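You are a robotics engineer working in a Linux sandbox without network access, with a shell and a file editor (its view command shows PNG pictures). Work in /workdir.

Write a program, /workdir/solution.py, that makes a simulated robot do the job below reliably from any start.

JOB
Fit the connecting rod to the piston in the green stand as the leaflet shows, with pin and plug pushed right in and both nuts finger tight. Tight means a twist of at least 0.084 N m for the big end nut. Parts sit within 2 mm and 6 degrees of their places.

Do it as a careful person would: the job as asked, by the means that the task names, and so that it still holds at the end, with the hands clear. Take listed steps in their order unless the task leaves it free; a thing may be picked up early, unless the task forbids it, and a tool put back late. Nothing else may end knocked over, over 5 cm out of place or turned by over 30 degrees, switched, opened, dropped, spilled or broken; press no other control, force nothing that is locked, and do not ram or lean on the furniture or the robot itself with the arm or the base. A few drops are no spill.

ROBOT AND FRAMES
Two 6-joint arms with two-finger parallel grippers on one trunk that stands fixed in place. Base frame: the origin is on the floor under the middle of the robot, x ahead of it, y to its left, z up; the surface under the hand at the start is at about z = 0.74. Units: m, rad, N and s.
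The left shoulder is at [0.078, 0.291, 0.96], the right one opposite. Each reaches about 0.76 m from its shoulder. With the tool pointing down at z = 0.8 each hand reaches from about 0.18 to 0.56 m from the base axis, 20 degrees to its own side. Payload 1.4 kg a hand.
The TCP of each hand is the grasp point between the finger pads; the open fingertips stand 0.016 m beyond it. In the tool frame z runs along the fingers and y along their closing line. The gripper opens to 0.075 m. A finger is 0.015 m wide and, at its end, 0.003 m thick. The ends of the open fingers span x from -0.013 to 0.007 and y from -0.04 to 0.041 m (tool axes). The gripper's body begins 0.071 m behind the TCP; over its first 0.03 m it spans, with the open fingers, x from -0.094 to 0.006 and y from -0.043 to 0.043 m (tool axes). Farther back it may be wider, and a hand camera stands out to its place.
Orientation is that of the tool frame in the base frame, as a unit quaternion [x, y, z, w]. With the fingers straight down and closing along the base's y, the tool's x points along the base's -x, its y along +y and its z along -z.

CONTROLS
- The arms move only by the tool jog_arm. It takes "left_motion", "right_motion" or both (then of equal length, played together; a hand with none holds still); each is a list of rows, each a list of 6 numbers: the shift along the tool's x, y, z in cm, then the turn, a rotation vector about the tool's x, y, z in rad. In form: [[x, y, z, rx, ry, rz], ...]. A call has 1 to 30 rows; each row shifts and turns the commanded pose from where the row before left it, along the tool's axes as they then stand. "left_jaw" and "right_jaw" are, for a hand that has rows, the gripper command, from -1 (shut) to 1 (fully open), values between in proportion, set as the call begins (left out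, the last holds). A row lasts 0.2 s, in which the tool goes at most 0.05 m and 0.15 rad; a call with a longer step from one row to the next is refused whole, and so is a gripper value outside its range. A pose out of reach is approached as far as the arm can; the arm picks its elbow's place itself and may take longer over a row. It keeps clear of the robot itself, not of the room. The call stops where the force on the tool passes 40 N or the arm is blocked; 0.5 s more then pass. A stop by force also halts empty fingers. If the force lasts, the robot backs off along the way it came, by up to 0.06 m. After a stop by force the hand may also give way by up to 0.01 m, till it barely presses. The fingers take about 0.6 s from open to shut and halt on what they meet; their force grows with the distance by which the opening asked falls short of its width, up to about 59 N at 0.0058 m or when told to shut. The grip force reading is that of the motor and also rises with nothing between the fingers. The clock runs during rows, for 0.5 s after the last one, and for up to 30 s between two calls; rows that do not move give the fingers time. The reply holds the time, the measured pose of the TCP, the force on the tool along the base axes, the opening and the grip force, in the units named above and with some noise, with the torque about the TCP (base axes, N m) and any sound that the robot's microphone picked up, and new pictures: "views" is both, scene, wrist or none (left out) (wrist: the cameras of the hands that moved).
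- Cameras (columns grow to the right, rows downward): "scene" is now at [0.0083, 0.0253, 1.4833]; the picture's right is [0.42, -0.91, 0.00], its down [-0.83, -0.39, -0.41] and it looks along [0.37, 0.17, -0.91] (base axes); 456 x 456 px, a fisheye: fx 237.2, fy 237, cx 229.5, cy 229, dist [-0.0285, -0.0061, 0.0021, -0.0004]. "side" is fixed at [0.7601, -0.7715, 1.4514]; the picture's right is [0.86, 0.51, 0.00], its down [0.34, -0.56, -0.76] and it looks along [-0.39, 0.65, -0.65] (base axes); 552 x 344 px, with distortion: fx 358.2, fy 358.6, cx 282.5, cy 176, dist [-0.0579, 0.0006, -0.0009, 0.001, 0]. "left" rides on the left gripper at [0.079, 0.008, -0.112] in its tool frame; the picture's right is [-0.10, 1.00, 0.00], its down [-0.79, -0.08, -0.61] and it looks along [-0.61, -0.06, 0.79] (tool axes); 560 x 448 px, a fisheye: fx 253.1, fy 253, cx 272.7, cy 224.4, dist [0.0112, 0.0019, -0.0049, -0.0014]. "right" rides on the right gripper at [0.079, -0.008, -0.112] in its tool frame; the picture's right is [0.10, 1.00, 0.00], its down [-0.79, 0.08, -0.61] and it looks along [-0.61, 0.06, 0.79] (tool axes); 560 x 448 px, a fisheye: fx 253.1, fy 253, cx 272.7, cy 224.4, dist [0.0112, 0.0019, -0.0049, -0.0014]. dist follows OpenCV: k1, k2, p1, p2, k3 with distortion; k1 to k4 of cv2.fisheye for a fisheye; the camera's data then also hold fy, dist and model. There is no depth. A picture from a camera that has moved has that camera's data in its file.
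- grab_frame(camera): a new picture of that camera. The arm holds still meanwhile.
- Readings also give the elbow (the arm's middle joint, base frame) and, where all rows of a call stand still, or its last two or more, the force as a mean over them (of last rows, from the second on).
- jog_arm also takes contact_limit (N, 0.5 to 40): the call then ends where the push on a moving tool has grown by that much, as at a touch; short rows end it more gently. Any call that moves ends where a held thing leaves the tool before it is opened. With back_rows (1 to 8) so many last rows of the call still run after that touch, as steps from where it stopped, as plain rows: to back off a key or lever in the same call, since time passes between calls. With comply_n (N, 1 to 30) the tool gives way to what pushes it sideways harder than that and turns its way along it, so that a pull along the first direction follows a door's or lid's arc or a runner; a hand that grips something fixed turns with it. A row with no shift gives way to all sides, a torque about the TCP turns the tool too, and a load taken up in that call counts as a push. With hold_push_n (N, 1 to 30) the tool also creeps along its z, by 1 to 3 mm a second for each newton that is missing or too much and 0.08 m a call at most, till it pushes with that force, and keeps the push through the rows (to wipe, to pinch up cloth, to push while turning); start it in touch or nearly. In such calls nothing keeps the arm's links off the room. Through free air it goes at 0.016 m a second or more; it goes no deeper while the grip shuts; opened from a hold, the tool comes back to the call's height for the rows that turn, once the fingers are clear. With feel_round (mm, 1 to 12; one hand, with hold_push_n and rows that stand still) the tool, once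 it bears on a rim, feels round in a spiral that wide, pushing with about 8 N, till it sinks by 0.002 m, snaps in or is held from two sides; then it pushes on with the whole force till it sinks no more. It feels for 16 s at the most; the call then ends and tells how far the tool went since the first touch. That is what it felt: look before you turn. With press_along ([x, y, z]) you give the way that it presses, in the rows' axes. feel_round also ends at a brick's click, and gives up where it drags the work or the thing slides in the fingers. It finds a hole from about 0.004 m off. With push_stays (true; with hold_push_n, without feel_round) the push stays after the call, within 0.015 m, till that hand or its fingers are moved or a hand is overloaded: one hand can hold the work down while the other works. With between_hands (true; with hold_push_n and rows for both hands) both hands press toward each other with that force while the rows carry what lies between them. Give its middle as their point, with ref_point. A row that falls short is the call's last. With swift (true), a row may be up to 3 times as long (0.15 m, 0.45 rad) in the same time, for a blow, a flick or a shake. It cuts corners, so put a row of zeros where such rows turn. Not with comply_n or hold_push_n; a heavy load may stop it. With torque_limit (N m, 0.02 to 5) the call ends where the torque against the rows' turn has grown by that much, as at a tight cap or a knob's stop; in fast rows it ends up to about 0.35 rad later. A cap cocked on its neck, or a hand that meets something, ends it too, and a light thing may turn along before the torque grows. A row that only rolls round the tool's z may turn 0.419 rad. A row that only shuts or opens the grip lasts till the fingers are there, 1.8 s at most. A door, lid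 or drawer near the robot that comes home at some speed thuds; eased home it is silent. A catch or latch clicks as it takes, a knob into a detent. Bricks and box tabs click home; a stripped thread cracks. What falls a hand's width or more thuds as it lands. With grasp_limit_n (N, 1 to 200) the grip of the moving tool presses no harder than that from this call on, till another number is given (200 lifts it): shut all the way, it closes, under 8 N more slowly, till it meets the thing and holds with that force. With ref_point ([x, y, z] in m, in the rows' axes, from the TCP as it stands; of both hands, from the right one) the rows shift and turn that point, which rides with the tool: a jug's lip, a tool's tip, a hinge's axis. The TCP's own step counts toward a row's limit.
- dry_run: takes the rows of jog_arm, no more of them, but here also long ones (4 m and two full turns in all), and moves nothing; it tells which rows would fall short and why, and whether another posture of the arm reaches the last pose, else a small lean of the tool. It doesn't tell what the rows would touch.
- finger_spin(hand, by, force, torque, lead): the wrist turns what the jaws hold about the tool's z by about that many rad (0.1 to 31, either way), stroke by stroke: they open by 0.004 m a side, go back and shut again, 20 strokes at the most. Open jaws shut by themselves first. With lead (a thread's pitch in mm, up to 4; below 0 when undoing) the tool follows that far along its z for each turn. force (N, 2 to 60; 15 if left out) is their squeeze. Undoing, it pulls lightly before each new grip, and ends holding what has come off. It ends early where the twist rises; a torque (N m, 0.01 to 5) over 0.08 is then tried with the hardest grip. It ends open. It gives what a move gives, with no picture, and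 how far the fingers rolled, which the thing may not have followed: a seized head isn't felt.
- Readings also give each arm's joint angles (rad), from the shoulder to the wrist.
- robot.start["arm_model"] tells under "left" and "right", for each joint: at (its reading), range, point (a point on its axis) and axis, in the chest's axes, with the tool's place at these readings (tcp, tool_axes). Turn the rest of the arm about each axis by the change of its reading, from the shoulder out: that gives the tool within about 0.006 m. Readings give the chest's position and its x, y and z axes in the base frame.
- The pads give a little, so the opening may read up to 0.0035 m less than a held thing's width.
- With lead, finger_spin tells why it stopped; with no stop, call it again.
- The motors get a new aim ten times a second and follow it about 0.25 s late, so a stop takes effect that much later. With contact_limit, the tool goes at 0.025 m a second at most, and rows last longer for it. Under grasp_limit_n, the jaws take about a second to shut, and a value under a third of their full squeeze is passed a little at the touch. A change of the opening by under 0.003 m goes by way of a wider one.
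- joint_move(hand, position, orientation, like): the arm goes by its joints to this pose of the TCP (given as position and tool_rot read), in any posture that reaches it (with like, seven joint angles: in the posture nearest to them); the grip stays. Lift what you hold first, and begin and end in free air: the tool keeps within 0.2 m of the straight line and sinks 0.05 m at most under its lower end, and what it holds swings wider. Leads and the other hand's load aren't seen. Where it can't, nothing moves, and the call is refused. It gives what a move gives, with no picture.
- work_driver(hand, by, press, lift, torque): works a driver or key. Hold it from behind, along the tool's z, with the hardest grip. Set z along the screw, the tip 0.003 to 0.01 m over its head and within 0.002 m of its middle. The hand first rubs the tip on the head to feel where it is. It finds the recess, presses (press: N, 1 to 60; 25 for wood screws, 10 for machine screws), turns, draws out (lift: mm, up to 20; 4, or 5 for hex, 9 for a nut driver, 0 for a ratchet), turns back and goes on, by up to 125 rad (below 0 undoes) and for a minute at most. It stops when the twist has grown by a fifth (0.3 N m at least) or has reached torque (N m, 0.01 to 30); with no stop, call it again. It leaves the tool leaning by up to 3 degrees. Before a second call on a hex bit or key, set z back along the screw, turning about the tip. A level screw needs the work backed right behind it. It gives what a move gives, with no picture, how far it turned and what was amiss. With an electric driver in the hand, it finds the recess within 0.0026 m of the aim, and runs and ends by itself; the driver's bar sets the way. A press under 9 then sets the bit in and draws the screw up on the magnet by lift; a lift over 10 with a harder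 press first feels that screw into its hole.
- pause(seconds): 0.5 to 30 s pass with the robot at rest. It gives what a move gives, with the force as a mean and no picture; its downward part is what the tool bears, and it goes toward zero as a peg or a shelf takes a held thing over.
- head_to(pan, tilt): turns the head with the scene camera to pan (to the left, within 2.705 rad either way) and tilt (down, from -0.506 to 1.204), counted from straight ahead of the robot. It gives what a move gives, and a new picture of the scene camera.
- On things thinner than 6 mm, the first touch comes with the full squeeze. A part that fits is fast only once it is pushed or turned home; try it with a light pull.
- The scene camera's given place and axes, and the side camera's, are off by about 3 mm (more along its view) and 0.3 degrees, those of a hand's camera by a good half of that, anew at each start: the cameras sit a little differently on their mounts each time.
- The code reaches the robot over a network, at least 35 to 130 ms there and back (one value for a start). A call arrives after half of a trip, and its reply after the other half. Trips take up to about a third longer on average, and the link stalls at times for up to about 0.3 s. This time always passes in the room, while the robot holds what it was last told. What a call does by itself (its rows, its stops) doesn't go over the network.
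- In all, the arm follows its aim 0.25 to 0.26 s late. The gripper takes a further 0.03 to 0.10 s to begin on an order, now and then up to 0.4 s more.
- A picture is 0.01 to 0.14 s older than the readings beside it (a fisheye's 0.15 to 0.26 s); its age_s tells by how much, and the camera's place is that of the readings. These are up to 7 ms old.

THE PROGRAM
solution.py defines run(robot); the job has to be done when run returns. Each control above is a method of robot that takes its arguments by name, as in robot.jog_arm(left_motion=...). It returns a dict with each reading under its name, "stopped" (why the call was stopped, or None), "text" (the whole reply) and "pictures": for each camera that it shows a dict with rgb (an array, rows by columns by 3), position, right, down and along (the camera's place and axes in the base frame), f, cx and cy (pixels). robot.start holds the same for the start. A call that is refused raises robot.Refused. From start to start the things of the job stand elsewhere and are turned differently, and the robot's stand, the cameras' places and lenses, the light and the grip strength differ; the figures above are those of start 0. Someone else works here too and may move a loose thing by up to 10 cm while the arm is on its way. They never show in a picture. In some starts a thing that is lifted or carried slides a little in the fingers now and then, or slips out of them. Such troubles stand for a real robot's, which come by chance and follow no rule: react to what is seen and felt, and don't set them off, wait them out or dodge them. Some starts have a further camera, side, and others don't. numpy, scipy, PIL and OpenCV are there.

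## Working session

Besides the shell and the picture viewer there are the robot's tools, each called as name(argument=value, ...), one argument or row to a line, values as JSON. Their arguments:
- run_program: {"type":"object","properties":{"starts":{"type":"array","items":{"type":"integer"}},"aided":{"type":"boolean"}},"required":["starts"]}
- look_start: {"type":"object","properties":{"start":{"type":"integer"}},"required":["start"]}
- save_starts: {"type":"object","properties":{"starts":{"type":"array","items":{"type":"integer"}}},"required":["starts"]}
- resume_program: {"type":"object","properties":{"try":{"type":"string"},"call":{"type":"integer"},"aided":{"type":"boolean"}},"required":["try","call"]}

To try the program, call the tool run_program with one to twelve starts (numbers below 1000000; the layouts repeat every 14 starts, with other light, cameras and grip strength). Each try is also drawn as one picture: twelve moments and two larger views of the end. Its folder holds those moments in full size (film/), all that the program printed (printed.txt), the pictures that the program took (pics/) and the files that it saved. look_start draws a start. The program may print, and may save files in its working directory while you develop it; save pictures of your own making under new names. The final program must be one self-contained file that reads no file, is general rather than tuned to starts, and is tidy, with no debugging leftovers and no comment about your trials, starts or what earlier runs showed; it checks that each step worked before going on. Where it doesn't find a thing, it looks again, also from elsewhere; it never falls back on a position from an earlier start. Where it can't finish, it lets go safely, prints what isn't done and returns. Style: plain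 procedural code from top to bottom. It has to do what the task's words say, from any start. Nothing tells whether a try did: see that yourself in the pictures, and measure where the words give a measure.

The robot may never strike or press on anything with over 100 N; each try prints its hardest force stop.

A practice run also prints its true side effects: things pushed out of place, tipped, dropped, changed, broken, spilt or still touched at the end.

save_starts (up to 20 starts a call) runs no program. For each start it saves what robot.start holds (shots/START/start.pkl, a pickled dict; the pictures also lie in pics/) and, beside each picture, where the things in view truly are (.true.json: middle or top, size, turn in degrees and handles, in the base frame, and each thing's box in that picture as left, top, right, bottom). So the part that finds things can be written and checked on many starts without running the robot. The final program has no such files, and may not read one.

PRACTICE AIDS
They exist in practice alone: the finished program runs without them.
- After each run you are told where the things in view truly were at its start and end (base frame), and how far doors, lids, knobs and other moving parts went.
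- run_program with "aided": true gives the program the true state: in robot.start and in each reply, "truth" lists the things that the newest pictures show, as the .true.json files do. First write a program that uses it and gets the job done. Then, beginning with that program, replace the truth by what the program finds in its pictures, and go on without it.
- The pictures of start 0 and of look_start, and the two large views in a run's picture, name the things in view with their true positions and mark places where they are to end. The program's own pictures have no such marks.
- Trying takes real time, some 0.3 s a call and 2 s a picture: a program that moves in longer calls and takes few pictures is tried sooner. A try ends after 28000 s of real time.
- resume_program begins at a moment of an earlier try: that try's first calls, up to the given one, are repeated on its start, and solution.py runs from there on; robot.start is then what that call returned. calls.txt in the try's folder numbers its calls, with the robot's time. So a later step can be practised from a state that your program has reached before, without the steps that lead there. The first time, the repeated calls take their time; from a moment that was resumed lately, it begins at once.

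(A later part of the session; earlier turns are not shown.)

```bash
cd /workdir; cat src/45_spot.py src/50_arm.py src/55_belief.py
```

```text
# ---------------------------------------------------------------- spotting things on the bench by colour and outline

PAINT = dict(stand=GREEN, leaflet=CREAM, block=CREAM, rod=STEEL, cap=STEEL, pin=STEEL, shell=COPPER, plug=COPPER,
             nut=BLACK)
SPOTTED = dict(block=0.5, rod=0.42, cap=0.33, pin=0.3, shell=0.15, plug=0.1, nut=0.25)

# The ways in which each thing can rest on the bench, the usual one first, and the turn after which each repeats.
ON_END, UPSIDE_DOWN, HALF_TURN = turn(-EY * 90 * DEG), turn(EX * np.pi), turn(EZ * np.pi)
RESTS = dict(
    stand=[(shift(), 180)], leaflet=[(shift(), 360)], block=[(shift(), 180)],
    rod=[(shift(z=9.3) @ ON_END, 360), (shift(z=12.1) @ turn(EX * 77 * DEG), 360)],
    cap=[(shift(), 180), (shift(z=12.5) @ ON_END, 360), (shift(z=23.8) @ UPSIDE_DOWN, 180),
         (shift(z=33) @ turn(EX * 90 * DEG), 360)],
    shell=[(shift(z=20), 180), (shift(z=12.5) @ ON_END, 360), (UPSIDE_DOWN, 180)],
    pin=[(shift(z=7.9), 180), (shift(z=20.5) @ ON_END, 15)],
    plug=[(shift(z=7) @ turn(EY * 17 * DEG), 360), (shift(z=10) @ ON_END, 15)],
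    nut=[(shift(), 60), (shift(z=6.5) @ turn(EX * 90 * DEG), 180)])


def grown(mask, border):
    return cv2.dilate(np.uint8(mask), np.ones((2 * border + 1,) * 2, np.uint8)) > 0


def silhouette(view, solid, border=0):
    """A mask of the pixels that a placed solid covers, and where its corner lies in the picture."""
    front = ((solid["tri"][:, 0] - view["T"][:3, 3]) * solid["normal"]).sum(1) < 0
    corners = project(view, solid["tri"][front])
    low = np.floor(corners.min((0, 1))).astype(int) - border
    count = np.zeros(2 * (np.ceil(corners.max((0, 1))).astype(int) + border + 1 - low)[::-1], np.int16)
    for triangle, sign in zip(np.int32((corners - low + 0.25) * 32), solid["sign"][front]):
        count += cv2.fillConvexPoly(np.zeros_like(count), triangle, int(sign), shift=4)
    return cv2.resize(np.float32(count > 0), None, fx=0.5, fy=0.5, interpolation=cv2.INTER_AREA) > 0.6, low


def covered(view, solids, border):
    """A mask of the whole picture: the pixels on or near these solids."""
    mask = np.zeros(view["image"].shape[:2], np.uint8)
    for solid in solids:
        ahead = ((solid["tri"] - view["T"][:3, 3]) @ view["T"][:3, 2] > 0.02).all(1)
        for triangle in project(view, solid["tri"][ahead]):
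            cv2.fillConvexPoly(mask, np.int32(triangle * 16), 1, shift=4)
    return grown(mask, border)


def paint_maps(view, sort, known, area):
    """How much each pixel looks like a sort of thing and like bare ground, within an area and apart from known solids.

    An area is a pose on the bench or the block and half its length and width."""
    pixels = np.moveaxis(np.indices(view["image"].shape[:2])[::-1], 0, -1).astype(float)
    free = in_frame(view, pixels) & ~covered(view, known, 1) & ~covered(view, view["masks"], 4)
    free &= (np.abs(apply(inv(area[0]), on_level(view, pixels, area[0][2, 3]))[..., :2]) < area[1]).all(-1)
    r, g, b = np.moveaxis(np.log(cv2.GaussianBlur(view["image"], (0, 0), 0.6) + 6), -1, 0)
    light, warm, green = (r + g + b) / 3, r - b, g - (r + b) / 2
    bare = free & (warm <= np.percentile(warm[free], 45) + 0.05) if free.any() else ~free
    near = cv2.GaussianBlur(np.float32(bare), (0, 0), 14) + 1e-4
    light, warm, green = (x - np.median(x[bare]) for x in (light, warm, green))

    def ramp(x, low, high):
        return np.float32(np.clip((x - low) / (high - low), 0, 1))

    if area[0][2, 3] > BENCH + 0.005:
        shade = np.maximum(ramp(light, -0.15, -0.4), ramp(warm, 0.3, 0.6))
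        return shade * free, np.where(free, 1 - shade, np.float32(0.5))
    light, warm = (x - cv2.GaussianBlur(np.float32(x * bare), (0, 0), 14) / near for x in (light, warm))
    copper, leafy = ramp(warm, 0.55, 0.9), ramp(green, 0.1, 0.25) * ramp(warm, 0.6, 0.4)
    shades = {GREEN: leafy, COPPER: copper, BLACK: ramp(light, -0.2, -0.6) * (1 - leafy) * (1 - copper),
              CREAM: ramp(light, 0.1, 0.3) * ramp(warm, 0.1, 0.25),
              STEEL: ramp(warm, 0.07, 0.2) * (1 - leafy) * (1 - copper * (sort == "pin"))}
    ground = ramp(np.abs(light), 0.4, 0.2) * ramp(warm, 0.2, 0.07)
    return shades[PAINT[sort]] * free, np.where(free, ground, np.float32(0.1))


def spot(view, sort, known, area, rests):
    """Likely resting poses of a sort of thing in an area, best first, each with a score up to 1."""
    shade, ground = paint_maps(view, sort, known, area)
    solid, level, found = MESH[sort], area[0][2, 3], []
    size = np.sort(np.ptp(solid["edge"], axis=(0, 1))) * view["focal"][0] / norm((view["T"] - area[0])[:3, 3])
    heat = cv2.GaussianBlur(shade, (0, 0), size[1] / 4) * cv2.blur(ground, (int(2 * size[2]) + 3,) * 2)
    rim = int(np.clip(size[0] / 4, 2, 6))
    for _ in range(6):
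        _, peak, _, pixel = cv2.minMaxLoc(heat)
        cv2.circle(heat, pixel, int(0.6 * size[2] + 2), 0, -1)
        if peak < 0.02:
            break
        tried = []
        for rest, period in rests:
            for yaw in np.arange(0, period, 10) * DEG:
                T = turn(EZ * yaw) @ rest
                centre = (apply(T, solid["edge"]).min((0, 1)) + apply(T, solid["edge"]).max((0, 1))) / 2
                T[:3, 3] += on_level(view, np.array(pixel), level + centre[2]) - centre
                inside, low = silhouette(view, placed(solid, T), rim + 2)
                ring = grown(inside, rim + 1) & ~grown(inside, 1)
                if not inside.any():
                    continue
                reach = int(0.35 * size[2] + 2)
                a, b = (gathered(image, np.argwhere(mask)[:, ::-1] + low, 1 / mask.sum(), reach)
                        for image, mask in ((shade, inside), (0.5 * (ground + 1 - shade), ring)))
                _, score, _, at = cv2.minMaxLoc(a * b * b)
                ends = on_level(view, np.array([pixel, np.add(pixel, at) - reach]), level + centre[2])
                tried.append((score, pose(p=ends[1] - ends[0]) @ T))
        found += sorted(tried, key=lambda entry: -entry[0])[:1]
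    return sorted(found, key=lambda entry: -entry[0])


def best_fit(view, solid, guesses, covariance, masks, random, rounds, shade=None):
    """The best of many fits that begin near the guesses, or near the best one so far.

    With a shade, a fit counts for less where it does not lie on that."""
    def tried(guess):
        T, _, score = fit([view], solid, guess, covariance, masks)
        if shade is None:
            return T, score, score
        inside, low = silhouette(view, placed(solid, T), 6)
        within, around = (lookup(shade, np.argwhere(mask)[None, :32000, ::-1] + low).mean() if mask.any() else 0
                          for mask in (inside, grown(inside, 5) & ~grown(inside, 1)))
        return T, score * min(within / 0.35, 1) + 0.2 * (within - 2 * around - 0.4), score + within - 2 * around

    fits = [tried(T) for T in guesses]
    for _ in range(rounds * bool(fits)):
        fits.append(tried(nudge(max(fits, key=lambda f: f[2])[0], random.multivariate_normal(np.zeros(6), covariance))))
    return max(fits, key=lambda f: f[2], default=(None, 0.0))[:2]


# ---------------------------------------------------------------- the arms' geometry

# What an arm's joint angles may be off by, as usual value and spread: per joint a part that wanders as it turns,
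# an offset, a scale and an offset that shows only in its play; then a nudge of the hand and one of the whole arm.
ERROR_MEAN = np.r_[np.zeros(13), 2, 2.5, np.zeros(21)] * 1e-3
ERROR_SPREAD = np.r_[0.5, 0.4, 0.6, 1, 1, 1, 20, 20, 20, 35, 35, 45, [2] * 6, [0.7] * 6,
                     [1.5] * 3, [4] * 3, [7] * 3, [20] * 3] * 1e-3

# Per joint: N m for each rad that the motor trails its command, rad of flex for each N m, rad of play, rad by which
# it comes to rest to either side of its aim, and rad by which it sinks during a long move.
STIFFNESS = np.array([80, 80, 80, 10, 10, 10])
FLEX = np.array([1.3, 0.9, 0.5, 4, 3, 2]) * 1e-3
PLAY = np.array([2.4, 2.4, 2.4, 3, 2.8, 1.6]) * 1e-3
JITTER = np.array([4, 3, 5, 4, 3, 4]) * 1e-3
SAG = np.array([0, 3, 3, 0, 0, 0]) * 1e-3
MOTORS = [0, 1, 3, 4, 5, 6]
WEIGHT = dict(rod=3.0, cap=1.4)


def make_arm(start, hand):
    """Link lengths and joint limits, with the joints counted alike on both arms."""
    model = start["arm_model"][hand]
    point = np.array(model["point"])[MOTORS] + start["chest position"]
    axis = np.array(model["axis"])[MOTORS]
    tool = pose(square(np.array(model["tool_axes"]).T), np.add(model["tcp"], start["chest position"]))
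    wrist = point[4] + axis[4] * ((point[5] - point[4]) @ axis[4])
    arm = dict(hand=hand, base=np.r_[point[0, :2], point[1, 2]], wrist=apply(inv(tool), wrist),
               links=[norm((point[1] - point[0])[:2]), norm(point[2] - point[1]), norm(point[3] - point[2]),
                      norm(wrist - point[3])], limits=np.zeros((6, 2)))
    q = ideal_joints(arm, tool)[0]
    sense = np.sign((skeleton(arm, q)[2] * axis).sum(1))
    room = np.array(model["range"])[MOTORS] - np.array(model["at"])[MOTORS, None]
    arm["limits"] = np.sort(q[:, None] + sense[:, None] * room, axis=1)
    arm["limits"][2, 0] = 0.2
    arm.update(q=q, sense=sense, zeros=[], error=ERROR_MEAN.copy(), friction=np.zeros((2, 6)), holds=None,
               command=read_pose(start, hand))
    return arm


def skeleton(arm, q):
    """Tool poses as read, joint places and joint axes, for joint angles of any leading shape."""
    q = np.asarray(q)[..., None]
    out = np.cos(q[..., 0, :]) * EX + np.sin(q[..., 0, :]) * EY
    side = np.cross(EZ, out)
    places = [arm["base"] + 0 * out, arm["base"] + arm["links"][0] * out]
    for i in (1, 2, 3):
        pitch = q[..., 1:i + 1, :].sum(-2)
        link = np.sin(pitch) * out + np.cos(pitch) * EZ
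        places.append(places[-1] + arm["links"][i] * link)
    under = np.cross(side, link)
    z = np.cos(q[..., 4, :]) * link - np.sin(q[..., 4, :]) * side
    x = np.cos(q[..., 5, :]) * under + np.sin(q[..., 5, :]) * np.cross(z, under)
    R = np.stack([x, np.cross(z, x), z], -1)
    return (pose(R, places[-1] - R @ arm["wrist"]), np.stack(places + places[-1:], -2),
            np.stack([EZ + 0 * out, side, side, side, under, z], -2))


def ideal_joints(arm, T):
    """Joint angles for tool poses as read, and the angle to spare at the nearest limit (below 0: out of reach)."""
    inset, upper, fore, last = arm["links"]
    wrist = T[..., :3, 3] + T[..., :3, :3] @ arm["wrist"] - arm["base"]
    out = unit(wrist * [1, 1, 0])
    side = np.cross(EZ, out)
    x, z = T[..., :3, 0], T[..., :3, 2]
    swing = np.arcsin(np.clip(-(z * side).sum(-1), -1, 1))
    pitch = np.pi - np.arctan2((z * out).sum(-1), -z[..., 2])
    under = np.cos(pitch)[..., None] * out - np.sin(pitch)[..., None] * EZ
    roll = np.arctan2((x * np.cross(z, under)).sum(-1), (x * under).sum(-1))
    r = norm(wrist[..., :2]) - inset - last * np.sin(pitch)
    h = wrist[..., 2] - last * np.cos(pitch)
    stretch = (r * r + h * h - upper ** 2 - fore ** 2) / (2 * upper * fore)
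    elbow = np.arccos(np.clip(stretch, -1, 1))
    lift = np.arctan2(r, h) - np.arctan2(fore * np.sin(elbow), upper + fore * np.cos(elbow))
    q = np.stack([np.arctan2(out[..., 1], out[..., 0]), lift, elbow, pitch - lift - elbow, swing, roll], -1)
    return q, np.minimum(q - arm["limits"][:, 0], arm["limits"][:, 1] - q).min(-1)


def statics(arm, q):
    """The tool's pose as read, how each joint nudges it, and the torque of the arm's weight on each joint."""
    T, places, axes = skeleton(arm, q)
    rates = np.concatenate([np.cross(axes, T[..., None, :3, 3] - places), axes], -1).swapaxes(-1, -2)
    grip = T[..., None, :3, :] @ [-0.04, 0, -0.08, 1]
    centres = np.concatenate([(places[..., :5, :] + places[..., 1:, :]) / 2, grip], -2)
    borne = np.triu(np.ones((6, 6))) * [0, 14.7, 9.8, 4.4, 3.4, 5.9]
    moment = borne @ centres - borne.sum(1)[:, None] * places
    return T, rates, (np.cross(moment, -EZ) * axes).sum(-1)


def error_rates(arm, q):
    """The ideal tool pose, and how each of the arm's errors nudges the true one away from it."""
    T, rates, _ = statics(arm, q)
    factors = [np.ones(6), np.ones(6), q - [0, 0.8, 1.2, 0.5, 0, 0], arm["slack"]]
    return T, np.concatenate([*(rates * f[..., None, :] for f in factors), both(T[..., :3, :3]),
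                              carried(T[..., :3, 3] - arm["base"])], -1)


def tool_at(arm, q=None):
    """The true pose of the tool, now or at other joint angles."""
    T, rates = error_rates(arm, arm["q"] if q is None else q)
    return nudge(T, rates @ arm["error"])


def joints_for(arm, T):
    """The joint angles at which the tool truly has these poses, and the angle to spare."""
    q, spare = ideal_joints(arm, T)
    for _ in range(3):
        q, spare = ideal_joints(arm, nudge(T, -error_rates(arm, q)[1] @ arm["error"]))
    return q, spare


def windup(arm, q, lag):
    """How far motors that trail their commands by a lag run ahead of their joints, and how slack their gears are."""
    torque = STIFFNESS * lag - 1.3 * statics(arm, q)[2]
    taken = np.tanh(torque / 0.2)
    return FLEX * torque + PLAY * taken, 1 - taken ** 2


def command_for(arm, q, way, torque=0.0):
    """The tool pose to command for joint angles, allowing for the friction of each joint's way, load and torque."""
    _, rates, weight = statics(arm, q)
    band = np.array([5, 6, 10, 10, 9.5, 10.5]) + np.array([0, 1.8, 0.9, 6.4, 10, 0]) * np.abs(weight)
    band = band + np.where(way > 0, *arm["friction"])
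    torque = torque + WEIGHT.get(arm["holds"], 0) * rates[..., 2, :]
    lag = (band * way + [0, -1.5, -2.5, 0, 0, 0]) * 1e-3 + (torque + 0.12 * np.abs(torque) * way) / STIFFNESS
    return skeleton(arm, np.clip(q + lag + windup(arm, q, lag)[0], *(arm["limits"] + [0.01, -0.01]).T))[0]


# ---------------------------------------------------------------- what is known, and how well
# One covariance covers the errors of both arms and a nudge of every thing. The stand sets the frame.

THINGS = ("stand", "piston", "rod", "pin", "plug", "shell", "cap", "nut 1", "nut 2", "block")


class Unfinished(Exception):
    """A step did not work."""


class Slipped(Unfinished):
    """A thing fell out of the fingers."""


def slot(name):
    """Where an arm or a thing sits in the covariance."""
    n = len(ERROR_MEAN)
    if name in HANDS:
        return slice(n * HANDS.index(name), n * HANDS.index(name) + n)
    return slice(2 * n + 6 * THINGS.index(name), 2 * n + 6 * THINGS.index(name) + 6)


def kind(name):
    return name.split()[0]


def read_pose(reply, hand):
    return pose(Rotation.from_quat(reply[hand + "_tool_rot"]).as_matrix(), reply[hand + "_position"])


def wander(job, arm, kept):
    """Of each joint's wandering error, keep this share and let the rest be unknown again."""
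    at = slot(arm["hand"]).start + np.arange(6)
    arm["error"][:6] *= kept
    job["cov"][at] *= kept[:, None]
    job["cov"][:, at] *= kept
    job["cov"][at, at] += (1 - kept ** 2) * ERROR_SPREAD[:6] ** 2


def motor_angles(arm, reply):
    """The motors' angles from their own readings and from the tool's, which are rounded in different ways."""
    by_tool = ideal_joints(arm, read_pose(reply, arm["hand"]))[0]
    direct = arm["sense"] * np.array(reply[arm["hand"] + "_joint angles"])[MOTORS]
    if not arm["zeros"] or np.abs(by_tool - arm["q"]).max() > 0.05:
        arm["zeros"].append(by_tool - direct)
    rates = statics(arm, by_tool)[1] * np.repeat([4, 0.6], 3)[:, None]
    return by_tool + np.linalg.solve(rates.T @ rates + np.eye(6), direct + np.mean(arm["zeros"], 0) - by_tool)


def take_readings(job, reply):
    for hand in HANDS:
        arm = job[hand]
        arm["read"], arm["gap"] = read_pose(reply, hand), reply[hand + "_finger_gap"] / MM
        motors = motor_angles(arm, reply)
        arm["lag"] = ideal_joints(arm, arm["command"])[0] - motors
        ahead, arm["slack"] = windup(arm, motors, arm["lag"])
        turned = motors - ahead - arm["q"]
        turned[0] *= np.clip((turned[0] / 0.004) ** 2, 0.25, 1)  # the first joint rests in its play and reads unsteadily
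        wander(job, arm, np.exp(-np.abs(turned) / 0.15))
        arm["q"] = arm["q"] + turned


def make_job(robot):
    variance = np.r_[ERROR_SPREAD, ERROR_SPREAD, np.zeros(6 * len(THINGS))] ** 2
    trunk = (pose(p=robot.start["chest position"]), ((-200, -450, -185), (178, 450, -95)))
    job = dict(robot=robot, cov=np.diag(variance), at={}, furniture=[trunk], fitted=[], fallen=[], tried=[], bringer={},
               random=np.random.default_rng(0))
    for hand in HANDS:
        job[hand] = make_arm(robot.start, hand)
        job[hand]["mount"] = inv(read_pose(robot.start, hand)) @ stated_pose(robot.start["pictures"][hand])
    take_readings(job, robot.start)
    return job


def holder(job, name):
    return next((job[hand] for hand in HANDS if job[hand]["holds"] == name), None)


def where(job, name):
    arm = holder(job, name)
    return tool_at(arm) @ arm["grip"] if arm else job["at"][name]


def believe(job, name, T, covariance):
    """Start afresh with a thing that no hand holds."""
    job["at"][name] = T
    job["cov"][slot(name)] = job["cov"][:, slot(name)] = 0
    job["cov"][slot(name), slot(name)] = covariance


def others(job, *names):
    """The meshes of the known things, apart from these."""
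    return [placed(MESH[kind(other)], where(job, other)) for other in job["at"] if other not in names]


def look(job, arm):
    """A new picture from a hand's camera."""
    picture = job["robot"].grab_frame(camera=arm["hand"])["pictures"][arm["hand"]]
    view = make_view(picture, tool_at(arm) @ arm["mount"])
    view["arm"] = arm
    return aimed(job, view)


def aimed(job, view):
    """The view with its camera and the hands in it where they are now believed to be."""
    view["T"] = tool_at(view["arm"]) @ view["arm"]["mount"]
    view["masks"] = [placed(hand_mesh(job[hand]["gap"] + more), tool_at(job[hand]) @ shift(x, 0, 1))
                     for hand in HANDS for more, x in ((-2, -1), (2, 1))]
    return view


def clearest(view, name, T):
    """The view to fit a thing in. On the bench the plug's highlights outdo its outline, so its colour alone is kept."""
    if name != "plug" or T[2, 3] > BENCH + 0.013:
        return view
    warm = np.log((view["image"][..., 0] + 6) / (view["image"][..., 2] + 6))
    copper = 90 * np.clip(warm - np.percentile(warm, 25), 0.12, 0.7) + 100
    return dict(view, image=np.dstack([copper] * 3), only=COPPER, edges=[])


def sight(job, view, name, least=0.5):
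    """Fit a resting thing in a hand's picture and, if it matches, learn from that about it and the arm."""
    arm, guess, solid = aimed(job, view)["arm"], job["at"][name], MESH[kind(name)]
    view, (T, rates) = clearest(view, name, guess), error_rates(arm, arm["q"])
    carry = carried(guess[:3, 3] - T[:3, 3])
    H = np.zeros((6, len(job["cov"])))
    H[:, slot(name)], H[:, slot(arm["hand"])] = np.eye(6), -carry @ rates
    depth = np.r_[guess[:3, 3] - view["T"][:3, 3], 0, 0, 0] * (0 if name == "stand" else 0.01)
    before = H @ job["cov"] @ H.T + spread(0.2, 0.06, carry) + np.outer(depth, depth)
    found, information, score = search(view, solid, guess, before, others(job, name))
    if score < 0.62:
        begin = search(view, solid, guess, before + spread(2.5, 0.3, carry), others(job, name))[0]
        again = fit([view], solid, guess, before, others(job, name), (2.5, 2, 2), begin)
        found, information, score = max((found, information, score), again, key=lambda f: f[2])
    if score >= least:
        after = np.linalg.inv(np.linalg.inv(before) + information)
        gain = job["cov"] @ H.T @ np.linalg.inv(before)
        step = gain @ between(guess, found)
        job["cov"] -= gain @ (before - after) @ gain.T
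        for hand in HANDS:
            job[hand]["error"] += step[slot(hand)]
        for other in job["at"]:
            job["at"][other] = nudge(job["at"][other], step[slot(other)])
    return score >= least


def sight_held(job, view, mm, degrees):
    """Fit the held thing in its own hand's picture, to learn how it sits or has slid.

    It may have moved by about so many mm and degrees in its own axes, turning about the fingertips."""
    arm = aimed(job, view)["arm"]
    name = arm["holds"]
    degrees, least = (0.2, 0.28) if name == "pin" else (degrees, 0.4)  # the pin is too faint to tell its slant
    guess = where(job, name)
    axes = carried(guess[:3, 3] - apply(tool_at(arm), TIP)) @ both(guess[:3, :3])
    found, _, score = search(view, MESH[kind(name)], guess, spread(mm, degrees, axes), others(job, name))
    if score >= least:
        arm["grip"] = inv(tool_at(arm)) @ found
    return score >= least
```

```bash
cd /workdir; cat src/60_motion.py src/70_find.py
```

```text
# ---------------------------------------------------------------- keeping clear

# Balls (x, y, z, radius) that fill a hand's camera, its bracket, the motor and the fingers' rail, in the tool's frame.
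BODY_BALLS = np.array([(84, 0, -119, 21)] + [(x, 0, -116, 8) for x in (0, 20, 40, 60)]
                      + [(-44, 0, z, 34) for z in (-100, -130, -160)]
                      + [(x, y, -78, 16) for x in (-82, -57, -32, -6) for y in (-32, 0, 32)]) * MM


def finger_balls(gap):
    rows = ((12, 1.8, -7), (4, 2, -13), (-5, 2.5, -20), (-15, 3, -27), (-29, 6, -36), (-44, 9, -46), (-60, 11, -76))
    return np.array([(x, side * (gap / 2 + r), z, r) for z, r, back in rows for side in (1, -1)
                     for x in np.linspace(back + r, 7 - r, 2 + -back // 18)]) * MM


def box_balls(name):
    """Balls that fill a thing's boxes, in its own frame."""
    balls = []
    for low, high in np.array(BOXES[kind(name)], float):
        r = (high - low).min() / 2
        rows = [np.linspace(a + r, b - r, int(np.ceil((b - a) / r / 1.2 - 0.7))) for a, b in zip(low, high)]
        balls += [(*centre, r) for centre in itertools.product(*rows)]
    return np.array(balls) * MM


def load_balls(arm, gap):
    """The balls of a hand together with what it holds."""
    balls = np.vstack([BODY_BALLS, finger_balls(gap)])
    if not arm["holds"]:
        return balls
    held = box_balls(arm["holds"])
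    return np.vstack([balls, np.c_[apply(arm["grip"], held[:, :3]), held[:, 3]]])


def arm_balls(arm, q, balls):
    """Centres and radii of the hand's balls, of balls along the links, and of the motor that juts from the wrist."""
    T, (_, places, axes) = tool_at(arm, q), skeleton(arm, q)
    hand = np.einsum("...ij,nj->...ni", T[..., :3, :3], balls[:, :3]) + T[..., None, :3, 3]
    share = np.linspace(0.2, 1, 5)[:, None]
    links = [places[..., [i], :] * (1 - share) + places[..., [i + 1], :] * share for i in (1, 2)]
    motor = places[..., [4], :] - axes[..., [4], :] * np.array([[0], [0.04], [0.075]])
    return np.concatenate([hand, *links, motor], -2), np.r_[balls[:, 3], [0.05] * 10, [0.04] * 3]


def box_room(job, centres, radii, ignore):
    """How far balls keep from the furniture and the things that no hand holds."""
    boxes = job["furniture"] + [(T, box) for name, T in job["at"].items() for box in BOXES[kind(name)]
                                if name not in ignore and not holder(job, name)]
    room = np.ones(centres.shape[:-2])
    for T, (low, high) in boxes:
        outside = np.abs(apply(inv(T), centres) - np.add(low, high) / 2 * MM) - np.subtract(high, low) / 2 * MM
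        room = np.minimum(room, (norm(np.maximum(outside, 0)) + np.minimum(outside.max(-1), 0) - radii).min(-1))
    return room


def clearance(job, arm, q, balls, ignore=(), other=None):
    """How far the arm keeps from the bench, the things on it and perhaps the other arm, at joint readings."""
    centres, radii = arm_balls(arm, q, balls)
    room = np.minimum((centres[..., 2] - BENCH - radii).min(-1) + ("bench" in ignore),
                      box_room(job, centres, radii, ignore))
    for centre, radius in zip(*arm_balls(other, other["q"], BODY_BALLS)) if other else ():
        room = np.minimum(room, (norm(centres - centre) - radii - radius - 0.03).min(-1))
    return room


def other_arm(job, arm):
    return job[HANDS[1 - HANDS.index(arm["hand"])]]


def joint_line(a, b, step):
    return np.linspace(a, b, int(np.abs((b - a) * [1.4, 1.4, 1, 1, 1, 0.8]).max() / step) + 2)[1:]


def free_path(job, arm, goal, balls, first):
    """Joint rows to the goal that keep a margin, or as much of it as the two ends allow.

    The first attempt is straight; later ones rise and stray more and more."""
    start, random, other = arm["q"], job["random"], other_arm(job, arm)
    ends = clearance(job, arm, np.array([start, goal]), balls, (), other)
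    for margin, attempt in itertools.product((0.025, 0.008), range(first, 150)):
        rise, stray = min(0.015 * attempt, 0.2) * random.uniform(0.3, 1, 2), min(0.006 * attempt, 0.35)
        bases = [[(start + goal) / 2], [start, goal], [start], [goal]][attempt % 4] if attempt else []
        vias = [np.clip(q + up * np.array([0, -3.2, 1.6, 1, 0, 0]) + random.normal(0, stray, 6),
                        *(arm["limits"] + [0.1, -0.1]).T) for q, up in zip(bases, rise)]
        legs = list(itertools.pairwise([start, *vias, goal]))
        fine = np.vstack([joint_line(a, b, 0.04) for a, b in legs])
        tips = skeleton(arm, np.vstack([start, fine]))[0][:, :3, 3]
        gone = np.cumsum(norm(np.diff(tips, axis=0)))
        need = np.minimum(ends[0] + 10 * margin * gone, ends[1] + 10 * margin * (gone[-1] - gone)) - 0.004
        near_trunk = norm(tips[:, :2]).min() < 0.24
        if not near_trunk and (clearance(job, arm, fine, balls, (), other) >= np.minimum(need, margin)).all():
            return np.vstack([joint_line(a, b, 0.11) for a, b in legs])
    raise Unfinished("no free way for the %s arm" % arm["hand"])


# ---------------------------------------------------------------- moving

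def anchor(job, arm, T):
    """Command a pose outright; rows only add to the commanded pose, which so drifts from what it is thought to be."""
    arm["command"] = T
    take_readings(job, job["robot"].joint_move(hand=arm["hand"], position=T[:3, 3].tolist(),
                                               orientation=Rotation.from_matrix(T[:3, :3]).as_quat().tolist()))


def send(job, arm, commands, gap=None, wait=0, rest=0, **options):
    """Play commanded tool poses, with still rows before and after them. False if the arm was stopped."""
    hand, rows = arm["hand"], [[0.0] * 6] * wait
    for goal in commands:
        step = between(arm["command"], goal)
        n = int(max(norm(step[:3]) / 0.048, norm(step[3:]) / 0.145)) + 1
        for i in range(n):
            R = nudge(arm["command"], step * i / n)[:3, :3]
            rows.append(np.r_[100 * step[:3] @ R / n, step[3:] @ R / n].tolist())
        arm["command"] = goal
    rows += [[0.0] * 6] * rest
    if gap is not None:
        options[hand + "_jaw"] = float(np.clip(gap / 37.5 - 1, -1, 1))
    for first in range(0, len(rows), 30):
        reply = job["robot"].jog_arm(**{hand + "_motion": rows[first:first + 30]}, **options)
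        take_readings(job, reply)
        slipped = arm["holds"] and (arm["gap"] < 6 or "left the tool" in str(reply["stopped"]))
        if slipped or reply["stopped"] or "out of reach" in reply["text"]:
            anchor(job, arm, arm["read"])
            if slipped:
                raise Slipped("the %s slipped out of the fingers" % arm["holds"])
            return False
    return True


def ways_along(arm, rows):
    """For each row of joint angles, the way in which each joint has last turned."""
    ways, way, last = [], np.zeros(6), arm["q"]
    for q in rows:
        way, last = np.clip(way + (q - last) / 0.002, -1, 1), q
        ways.append(way)
    return np.array(ways)


def run_joints(job, arm, rows, force=np.zeros(3), **options):
    """Take the joints through these angles, with the tool bearing with a force, and bring them to rest."""
    ways = ways_along(arm, rows)
    rows, ways = np.vstack([rows, [rows[-1]] * 3]) - SAG, np.vstack([ways, [ways[-1]] * 2, np.zeros(6)])
    return send(job, arm, command_for(arm, rows, ways, force @ statics(arm, rows)[1][:, :3]), **options)


def follow(job, arm, poses, **options):
    """Take the tool through these true poses."""
    rows, spare = joints_for(arm, np.array(poses))
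    if spare.min() < -0.12:
        raise Unfinished("the %s arm does not reach" % arm["hand"])
    return run_joints(job, arm, rows, **options)


def line(A, B, mm):
    """Poses from A to B, about so many mm apart."""
    step = between(A, B)
    n = int(max(norm(step[:3]), 0.1 * norm(step[3:])) / (mm * MM)) + 1
    return [nudge(A, step * (i + 1) / n) for i in range(n)]


def travel(job, arm, T, gap=None, exact=False):
    """Go to a true pose by a free way; exact if fine work is to follow."""
    goal, spare = joints_for(arm, T)
    if spare < -0.05:
        raise Unfinished("the %s arm does not reach" % arm["hand"])
    for first in (0, 5, 13):
        rows = np.vstack([arm["q"], free_path(job, arm, goal, load_balls(arm, gap or arm["gap"]), first)])
        eased = goal + np.outer([0.45, 0.15, 0.04, 0], rows[-2] - goal)
        wait = 3 if gap and gap < arm["gap"] - 3 and len(rows) < 8 else 0
        if run_joints(job, arm, np.vstack([rows[1:-1], eased]), gap=gap, wait=wait):
            return anchor(job, arm, arm["command"]) if exact else None
    raise Unfinished("the %s arm was stopped on its way" % arm["hand"])


def step_joints(job, arm, steps, more=0.0, rest=1, **options):
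    """Turn some joints by small angles; the others are left to their friction, which holds them still."""
    way = np.sign(steps)
    return send(job, arm, command_for(arm, arm["q"] + steps + more * way, way), rest=rest, **options)


def relax(job, arm, **options):
    """Let the arm stay where it is without pushing."""
    step_joints(job, arm, np.zeros((1, 6)), **options)


def point_rates(arm, point):
    """How each joint nudges the tool, told about a point of the tool's frame."""
    return carried(tool_at(arm)[:3, :3] @ point) @ statics(arm, arm["q"])[1]


def best_step(rates, error):
    """The turn of the few joints that best takes away a weighted error; each joint that turns adds its jitter."""
    steps = []
    for joints in (list(c) for n in (1, 2, 3) for c in itertools.combinations(range(5), n)):
        steps.append(np.zeros(6))
        steps[-1][joints] = np.linalg.solve((rates.T @ rates + 400 * np.eye(6))[joints][:, joints], (error @ rates)[joints])
    return min(steps, key=lambda s: norm(error - rates @ s) ** 2 + ((rates * JITTER * (s != 0)) ** 2).sum() / 4 + 400 * s @ s)


def trim(job, arm, point, target, way=-EZ, along=1.2, across=1.0):
    """Bring a point of the tool to a target, to within so many mm along and across a way.

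    On the way it learns the joints' friction, unless it fails, since then it may have been in touch."""
    weights = (np.eye(3) / across + np.outer(way, way) * (1 / along - 1 / across)) / MM
    friction = arm["friction"]
    for _ in range(9):
        error = weights @ (target - apply(tool_at(arm), point))
        if norm(error) < 1:
            return True
        step, q = np.clip(best_step(weights @ point_rates(arm, point)[:3], error), -0.05, 0.05), arm["q"]
        if not step_joints(job, arm, step[None]):
            break
        lacking = (step - (arm["q"] - q)) * np.sign(step)
        more = np.clip(600 * lacking, np.where(lacking > 0.6 * np.abs(step), 2.5, -4), 4)
        arm["friction"] = np.clip(arm["friction"] + more * np.array([step > 0, step < 0]), -10, 16)
    arm["friction"] = friction
    return False


def lower(job, arm, point, mm):
    """Lower a point of the tool by the shoulder alone, which adds no sideways jitter."""
    step = np.eye(6)[1] * -mm * MM / point_rates(arm, point)[2, 1]
    step_joints(job, arm, np.linspace(0, 1, int(abs(mm) / 2.5) + 2)[1:, None] * step)


def bear(job, arm, poses, point, loads, **options):
    """Go through true poses while bearing with a load (force and torque, base axes) at a point of the tool."""
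    torque = np.array(loads) @ point_rates(arm, point)
    q = joints_for(arm, np.array(poses))[0]
    return send(job, arm, command_for(arm, q, np.tanh((q - arm["q"] + torque / STIFFNESS) / 0.01), torque), **options)


def set_gap(job, arm, gap, **options):
    """Open or shut the fingers with the arm at rest."""
    relax(job, arm, gap=gap, rest=5, **options)


def rest_pose(arm):
    side = 1 if arm["hand"] == "left" else -1
    return tool_at(arm, np.array([0.95 * side, 0.05, 1.5, 1.35, 0, 0]))


def park(job, arm):
    if norm(between(tool_at(arm), rest_pose(arm))[:3]) > 0.03:
        travel(job, arm, rest_pose(arm))


# ---------------------------------------------------------------- finding things

RACK = dict(pin=shift(0, 49.3, 17.7), plug=shift(1.3, 4.2, 17.7))


def on_bench(mm, degrees):
    """Covariance of a thing that rests on something level."""
    return spread([mm, mm, 0.3], [0.3, 0.3, degrees])


def scene_view(job, pan):
    for hand in HANDS:
        park(job, job[hand])
    job["robot"].head_to(pan=float(pan), tilt=0.9)
    picture = job["robot"].grab_frame(camera="scene")["pictures"]["scene"]
    return make_view(picture, stated_pose(picture))


def bearing(point, origin=np.zeros(3)):
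    return np.arctan2(point[1] - origin[1], point[0] - origin[0])


def find_stand(job):
    solid = join(MESH["stand"], MESH["piston"])
    for pan in (0, -0.5, 0.5, -1, 1):
        view = scene_view(job, pan)
        area = (turn(EZ * pan) @ shift(520, 0, BENCH / MM), (0.27, 0.5))
        guesses = [T for _, T in spot(view, "stand", [], area, RESTS["stand"])[:3]]
        T, score = best_fit(view, solid, guesses, spread([12, 12, 0.01], [0.01, 0.01, 6]), [], job["random"], 12)
        if score > 0.55:
            T = T if T[:2, 0] @ T[:2, 3] > 0 else T @ turn(EZ * np.pi)
            believe(job, "stand", T, spread(0, 0))
            believe(job, "piston", T, spread([0.4, 0.4, 0.1], [0.1, 0.1, 2]))
            job["furniture"].append((T, ((290, -1500, 0), (400, 1500, 600))))  # the wall behind the bench
            return
    raise Unfinished("the green stand was not found")


def find_leaflet(job):
    """The leaflet stands close to the work, so the arms must know where."""
    stand = job["at"]["stand"]
    for aside in (-0.1, 0.2, -0.4):
        view = scene_view(job, bearing(stand[:3, 3]) + aside)
        facing = [(pose(stand[:3, :3]) @ turn(-EZ * 30 * DEG), 70)]
        guesses = [T for _, T in spot(view, "leaflet", others(job), (stand @ shift(600), (0.5, 1.0)), facing)]
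        T, score = best_fit(view, MESH["leaflet"], guesses, spread([25, 25, 0.01], [0.01, 0.01, 6]),
                            others(job), job["random"], 40)
        if score > 0.5:
            job["leaflet"] = placed(join(MESH["leaflet"], cuboid((-12, 200), (-222, 222), (0, 3), UNSEEN)), T)
            job["furniture"] += [(T @ LEAFLET_LEAN, ((-3, -215, 0), (20, 215, 305))),
                                 (T, ((0, -215, 0), (195, 215, 8)))]
            return
    raise Unfinished("the leaflet was not found")


def work_area(job):
    return job["at"]["stand"] @ shift(-70), (0.29, 0.5)


def rests(job, name):
    """The ways in which a thing may be resting."""
    return RESTS[kind(name)] if name in job["fallen"] else RESTS[kind(name)][:1]


def survey(job, names):
    """Look over the bench with the head's camera and note where these loose things lie now."""
    stand = job["at"]["stand"]
    view = scene_view(job, bearing(stand[:3, 3]) + job["random"].uniform(-0.15, 0.15))
    known = [job["leaflet"]] + [placed(MESH[kind(n)], T) for n, T in job["at"].items() if n not in names]
    for name in sorted(names, key=lambda n: ["block", "rod", "shell", "cap", "pin", "plug", "nut"].index(kind(n))):
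        sort = kind(name)
        found = [T for score, T in spot(view, sort, known, work_area(job), rests(job, name)) if score > SPOTTED[sort]]
        same = [T for T in found if name in job["at"] and norm(middle(name, T) - middle(name, job["at"][name])) < 0.014]
        if found and not same:
            believe(job, name, fit([view], MESH[sort], found[0], on_bench(6, 8), known, (3, 2, 2))[0], on_bench(5, 15))
        log('survey', name, len(found), len(same), job['at'][name][:3, 3] * 1e3 if name in job['at'] else None)
        if name in job["at"]:
            known.append(placed(MESH[sort], job["at"][name]))
        known += [placed(MESH[sort], T) for T in same[:1]]


def middle(name, T):
    edges = MESH[kind(name)]["edge"]
    return apply(T, (edges.min((0, 1)) + edges.max((0, 1))) / 2)


def viewpoint(job, arm, point, direction, distance, name=None, margin=0.025):
    """A free tool pose whose camera sees a point from about this direction and distance, and how far off that is."""
    random, n = job["random"], 1500
    R = tool_axes((bearing(point, arm["base"]) + random.uniform(-1.5, 1.5, n))[:, None],
                  random.uniform(-0.3, 1.3, (n, 1)), random.normal(0, 0.25, (n, 1)))
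    sight_line = R @ rot(-EY * 18 * DEG) @ EZ
    away = distance * np.exp(np.abs(random.normal(0, 0.3, n)))
    eye = point - sight_line * away[:, None]
    T = pose(R, eye - R @ arm["mount"][:3, 3])
    q, spare = joints_for(arm, T)
    cost = norm(sight_line - unit(direction)) + 1.5 * np.log(away / distance) + 0.1 * norm(q[:, 4:])
    best = [i for i in np.argsort(cost) if spare[i] > 0.1 and T[i, 0, 3] > 0.22][:200]
    hiding = join(job["leaflet"], placed(join(MESH["stand"], MESH["piston"]), job["at"]["stand"]))
    for i, room in zip(best, clearance(job, arm, q[best], load_balls(arm, 75))):
        if room > margin and (name == "stand" or not hidden(eye[i], point + 0.004 * np.eye(3), hiding).any()):
            return T[i], cost[i]
    return None, np.inf


def calibrate(job, arm):
    """Learn where the camera sits from the fingers in its picture, and the arm's errors from views of the stand."""
    views = []
    for gap in (40, 75):
        set_gap(job, arm, gap)
        views.append((dict(look(job, arm), T=arm["mount"], masks=[], only=BLACK), arm["gap"]))
    doubt = spread([1.5, 1.5, 3], 0.17, carried(-arm["mount"][:3, 3]) @ both(arm["mount"][:3, :3]))
    for view, gap in views:
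        fingers, _, score = fit([view], hand_mesh(gap), np.eye(4), doubt, reaches=(10, 7, 5, 3, 2, 2))
        log('mount', gap, fingers[:3, 3] * 1e3, score)
    arm["mount"] = inv(fingers) @ arm["mount"]
    stand, seen = job["at"]["stand"], 0
    centre = apply(stand, [0, 0, 0.075])
    for aside, down, distance in ((0, 45, 0.28), (25, 30, 0.22), (-30, 50, 0.22), (-25, 15, 0.21), (30, 55, 0.2),
                                  (35, 15, 0.2), (0, 65, 0.22), (0, 20, 0.19)):
        heading = (bearing(centre, arm["base"]) + bearing(stand[:3, 0])) / 2 + aside * DEG
        T, _ = viewpoint(job, arm, centre, rot(EZ * heading) @ rot(EY * down * DEG) @ EX, distance, "stand",
                         0.025 if seen else 0.05)
        if T is not None:
            travel(job, arm, T)
            seen += sight(job, look(job, arm), "stand")
    arm["ready"] = seen >= 4


def lowest(name, T):
    return apply(T, MESH[kind(name)]["edge"])[..., 2].min()


def resting_fit(job, view, name, area, rest, support=None):
    """The best pose of a thing that rests in this way in an area of the bench or of a support, and its score."""
    sort, solid = kind(name), MESH[kind(name)]
    known, slack = others(job, name, support) + [job["leaflet"]], spread([3, 3, 1.5], [0.01, 0.01, 8])
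    spotted = [T for score, T in spot(view, sort, known, area, [rest])[:2] if score > 0.2]
    if not spotted:
        return None, 0
    shade, view = paint_maps(view, sort, known, area)[0], clearest(view, name, spotted[0])

    def turned(yaws):
        return [turn(EZ * yaw * DEG, middle(name, T)) @ T for T in spotted for yaw in yaws]

    guesses = turned((0, -20, 20, 45, 70, 90, 110, 135) if sort in ("shell", "nut") else [0])
    guesses += [spotted[0] @ shift(y=y) for y in (-28, -14, 14, 28) if sort == "block"]  # the pin hides one end of it
    T, score = best_fit(view, solid, guesses, slack, known, job["random"], 3, shade)
    if score < 0.65:
        guesses = [T] + [search(view, solid, guess, 4 * slack, known)[0] for guess in turned((-6, 0, 6))[:3]]
        T, score = best_fit(view, solid, guesses, slack, known, job["random"], 5, shade)
    if 0.3 < score < 0.6 and name in job["fallen"] and sort not in ("plug", "nut"):
        leaning, better = best_fit(view, solid, [T], spread(2, 9), known, job["random"], 20, shade)
        T, score = (leaning, better - 0.1) if better > score + 0.15 else (T, score)
    return pose(T[:3, :3], on_level(view, project(view, T[:3, 3]), T[2, 3] + area[0][2, 3] - lowest(name, T))), score


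def recognise(job, view, name, reach):
    """Find a loose thing anew in a hand's picture, within a reach of where it was believed to be."""
    sort, fallen = kind(name), name in job["fallen"]
    areas = {None: (pose(p=[*middle(name, job["at"][name])[:2], BENCH]), (reach, reach))}
    if fallen and name != "block" and norm((job["at"].get("block", shift()) - job["at"][name])[:2, 3]) < reach + 0.05:
        sight(job, view, "block")
        areas["block"] = (job["at"]["block"] @ shift(z=9), (0.027, 0.071))
    T, score = max((resting_fit(job, view, name, area, rest, support) for support, area in areas.items()
                    for rest in rests(job, name)), key=lambda found: found[1])
    log('recognise', name, len(areas), score)
    least = 0.3 if sort == "pin" else 0.45  # the pin mirrors the bench, so its outline is faint
    if score < least:
        return False
    if sort in ("block", "pin") and T[:3, 0] @ job["at"]["stand"][:3, 0] < 0:
        T = T @ HALF_TURN
    rocking = dict(shell=[3, 0, 0], plug=[0, 8, 0]).get(sort, 0)
    believe(job, name, T, on_bench(2, 3) + spread(0, rocking, both(T[:3, :3])) + fallen * spread(0.7, 1))
    return sight(job, view, name, least - 0.05)


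def close_view(job, point, distance, slant=0):
    """A picture of a point on the bench from above, or from one of several slants. None if no hand gets there."""
    direction = -EZ + 0.7 * bool(slant) * rot(EZ * 2.1 * slant) @ EX
    choices = [(*viewpoint(job, arm, point, direction, distance), arm) for arm in ready_arms(job)]
    T, _, arm = min(choices, key=lambda choice: choice[1], default=(None, None, None))
    if T is None:
        return None
    travel(job, use(job, arm), T, gap=75)
    return look(job, arm)


def ready_arms(job):
    return [job[hand] for hand in HANDS if job[hand]["ready"]]


def use(job, arm):
    """Clear the other arm out of this one's way."""
    park(job, other_arm(job, arm))
    return arm


def racked(job, name):
    """Whether a part is taken to lie in its rails on the block."""
    return name in RACK and name not in job["fitted"] and (name not in job["at"] or job["at"][name][2, 3] > BENCH + 0.014)


def loose(job):
    """The things that lie free on the bench itself."""
    return [name for name in THINGS[2:] if name not in job["fitted"] and not racked(job, name)]


def lose(job, name, point):
    """Note that a thing may lie any way up; it is first looked for below a point."""
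    job["fallen"].append(name)
    believe(job, name, pose(p=[*point[:2], BENCH]) @ RESTS[kind(name)][0][0], on_bench(5, 15))


def seek(job, name, slant=0):
    """Look for a thing about where it is believed to be, first widely if it has fallen. Returns the view of it."""
    for reach in [0.16] * (name in job["fallen"]) + [0.16 if name in ("rod", "block") else 0.07]:
        distance = 0.14 + 0.45 * reach + 0.02 * slant
        view = name in job["at"] and close_view(job, middle(name, job["at"][name]), distance, slant)
        if not (view and recognise(job, view, name, reach)):
            return None
    return view


def find_on_block(job, name):
    for slant in range(2):
        view = seek(job, "block", slant) or locate(job, "block")
        for part in RACK:
            if racked(job, part):
                T = job["at"]["block"] @ RACK[part]
                believe(job, part, T, spread([3.5, 1.5, 0.5], [0.5, 0.5, 1], both(T[:3, :3])) * 4 ** slant)
        if sight(job, view, name):
            return view
    return lose(job, name, job["at"][name][:3, 3])


def locate(job, name):
    """Find a loose thing exactly: where it is believed to be, where the head sees it, or anywhere on the bench."""
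    view = racked(job, name) and find_on_block(job, name)
    for slant in range(3):
        view = view or seek(job, name, slant)
        if view:
            return view
        survey(job, loose(job))
    spots = apply(job["at"]["stand"], list(itertools.product((-0.24, -0.08, 0.1), np.linspace(-0.4, 0.4, 6), [0])))
    last = job["at"].get(name, job["at"]["stand"])[:3, 3]
    for point in spots[np.argsort(norm(spots - last))]:
        lose(job, name, point)
        view = seek(job, name)
        if view:
            return view
    del job["at"][name]
    raise Unfinished("the %s was not found" % name)
```

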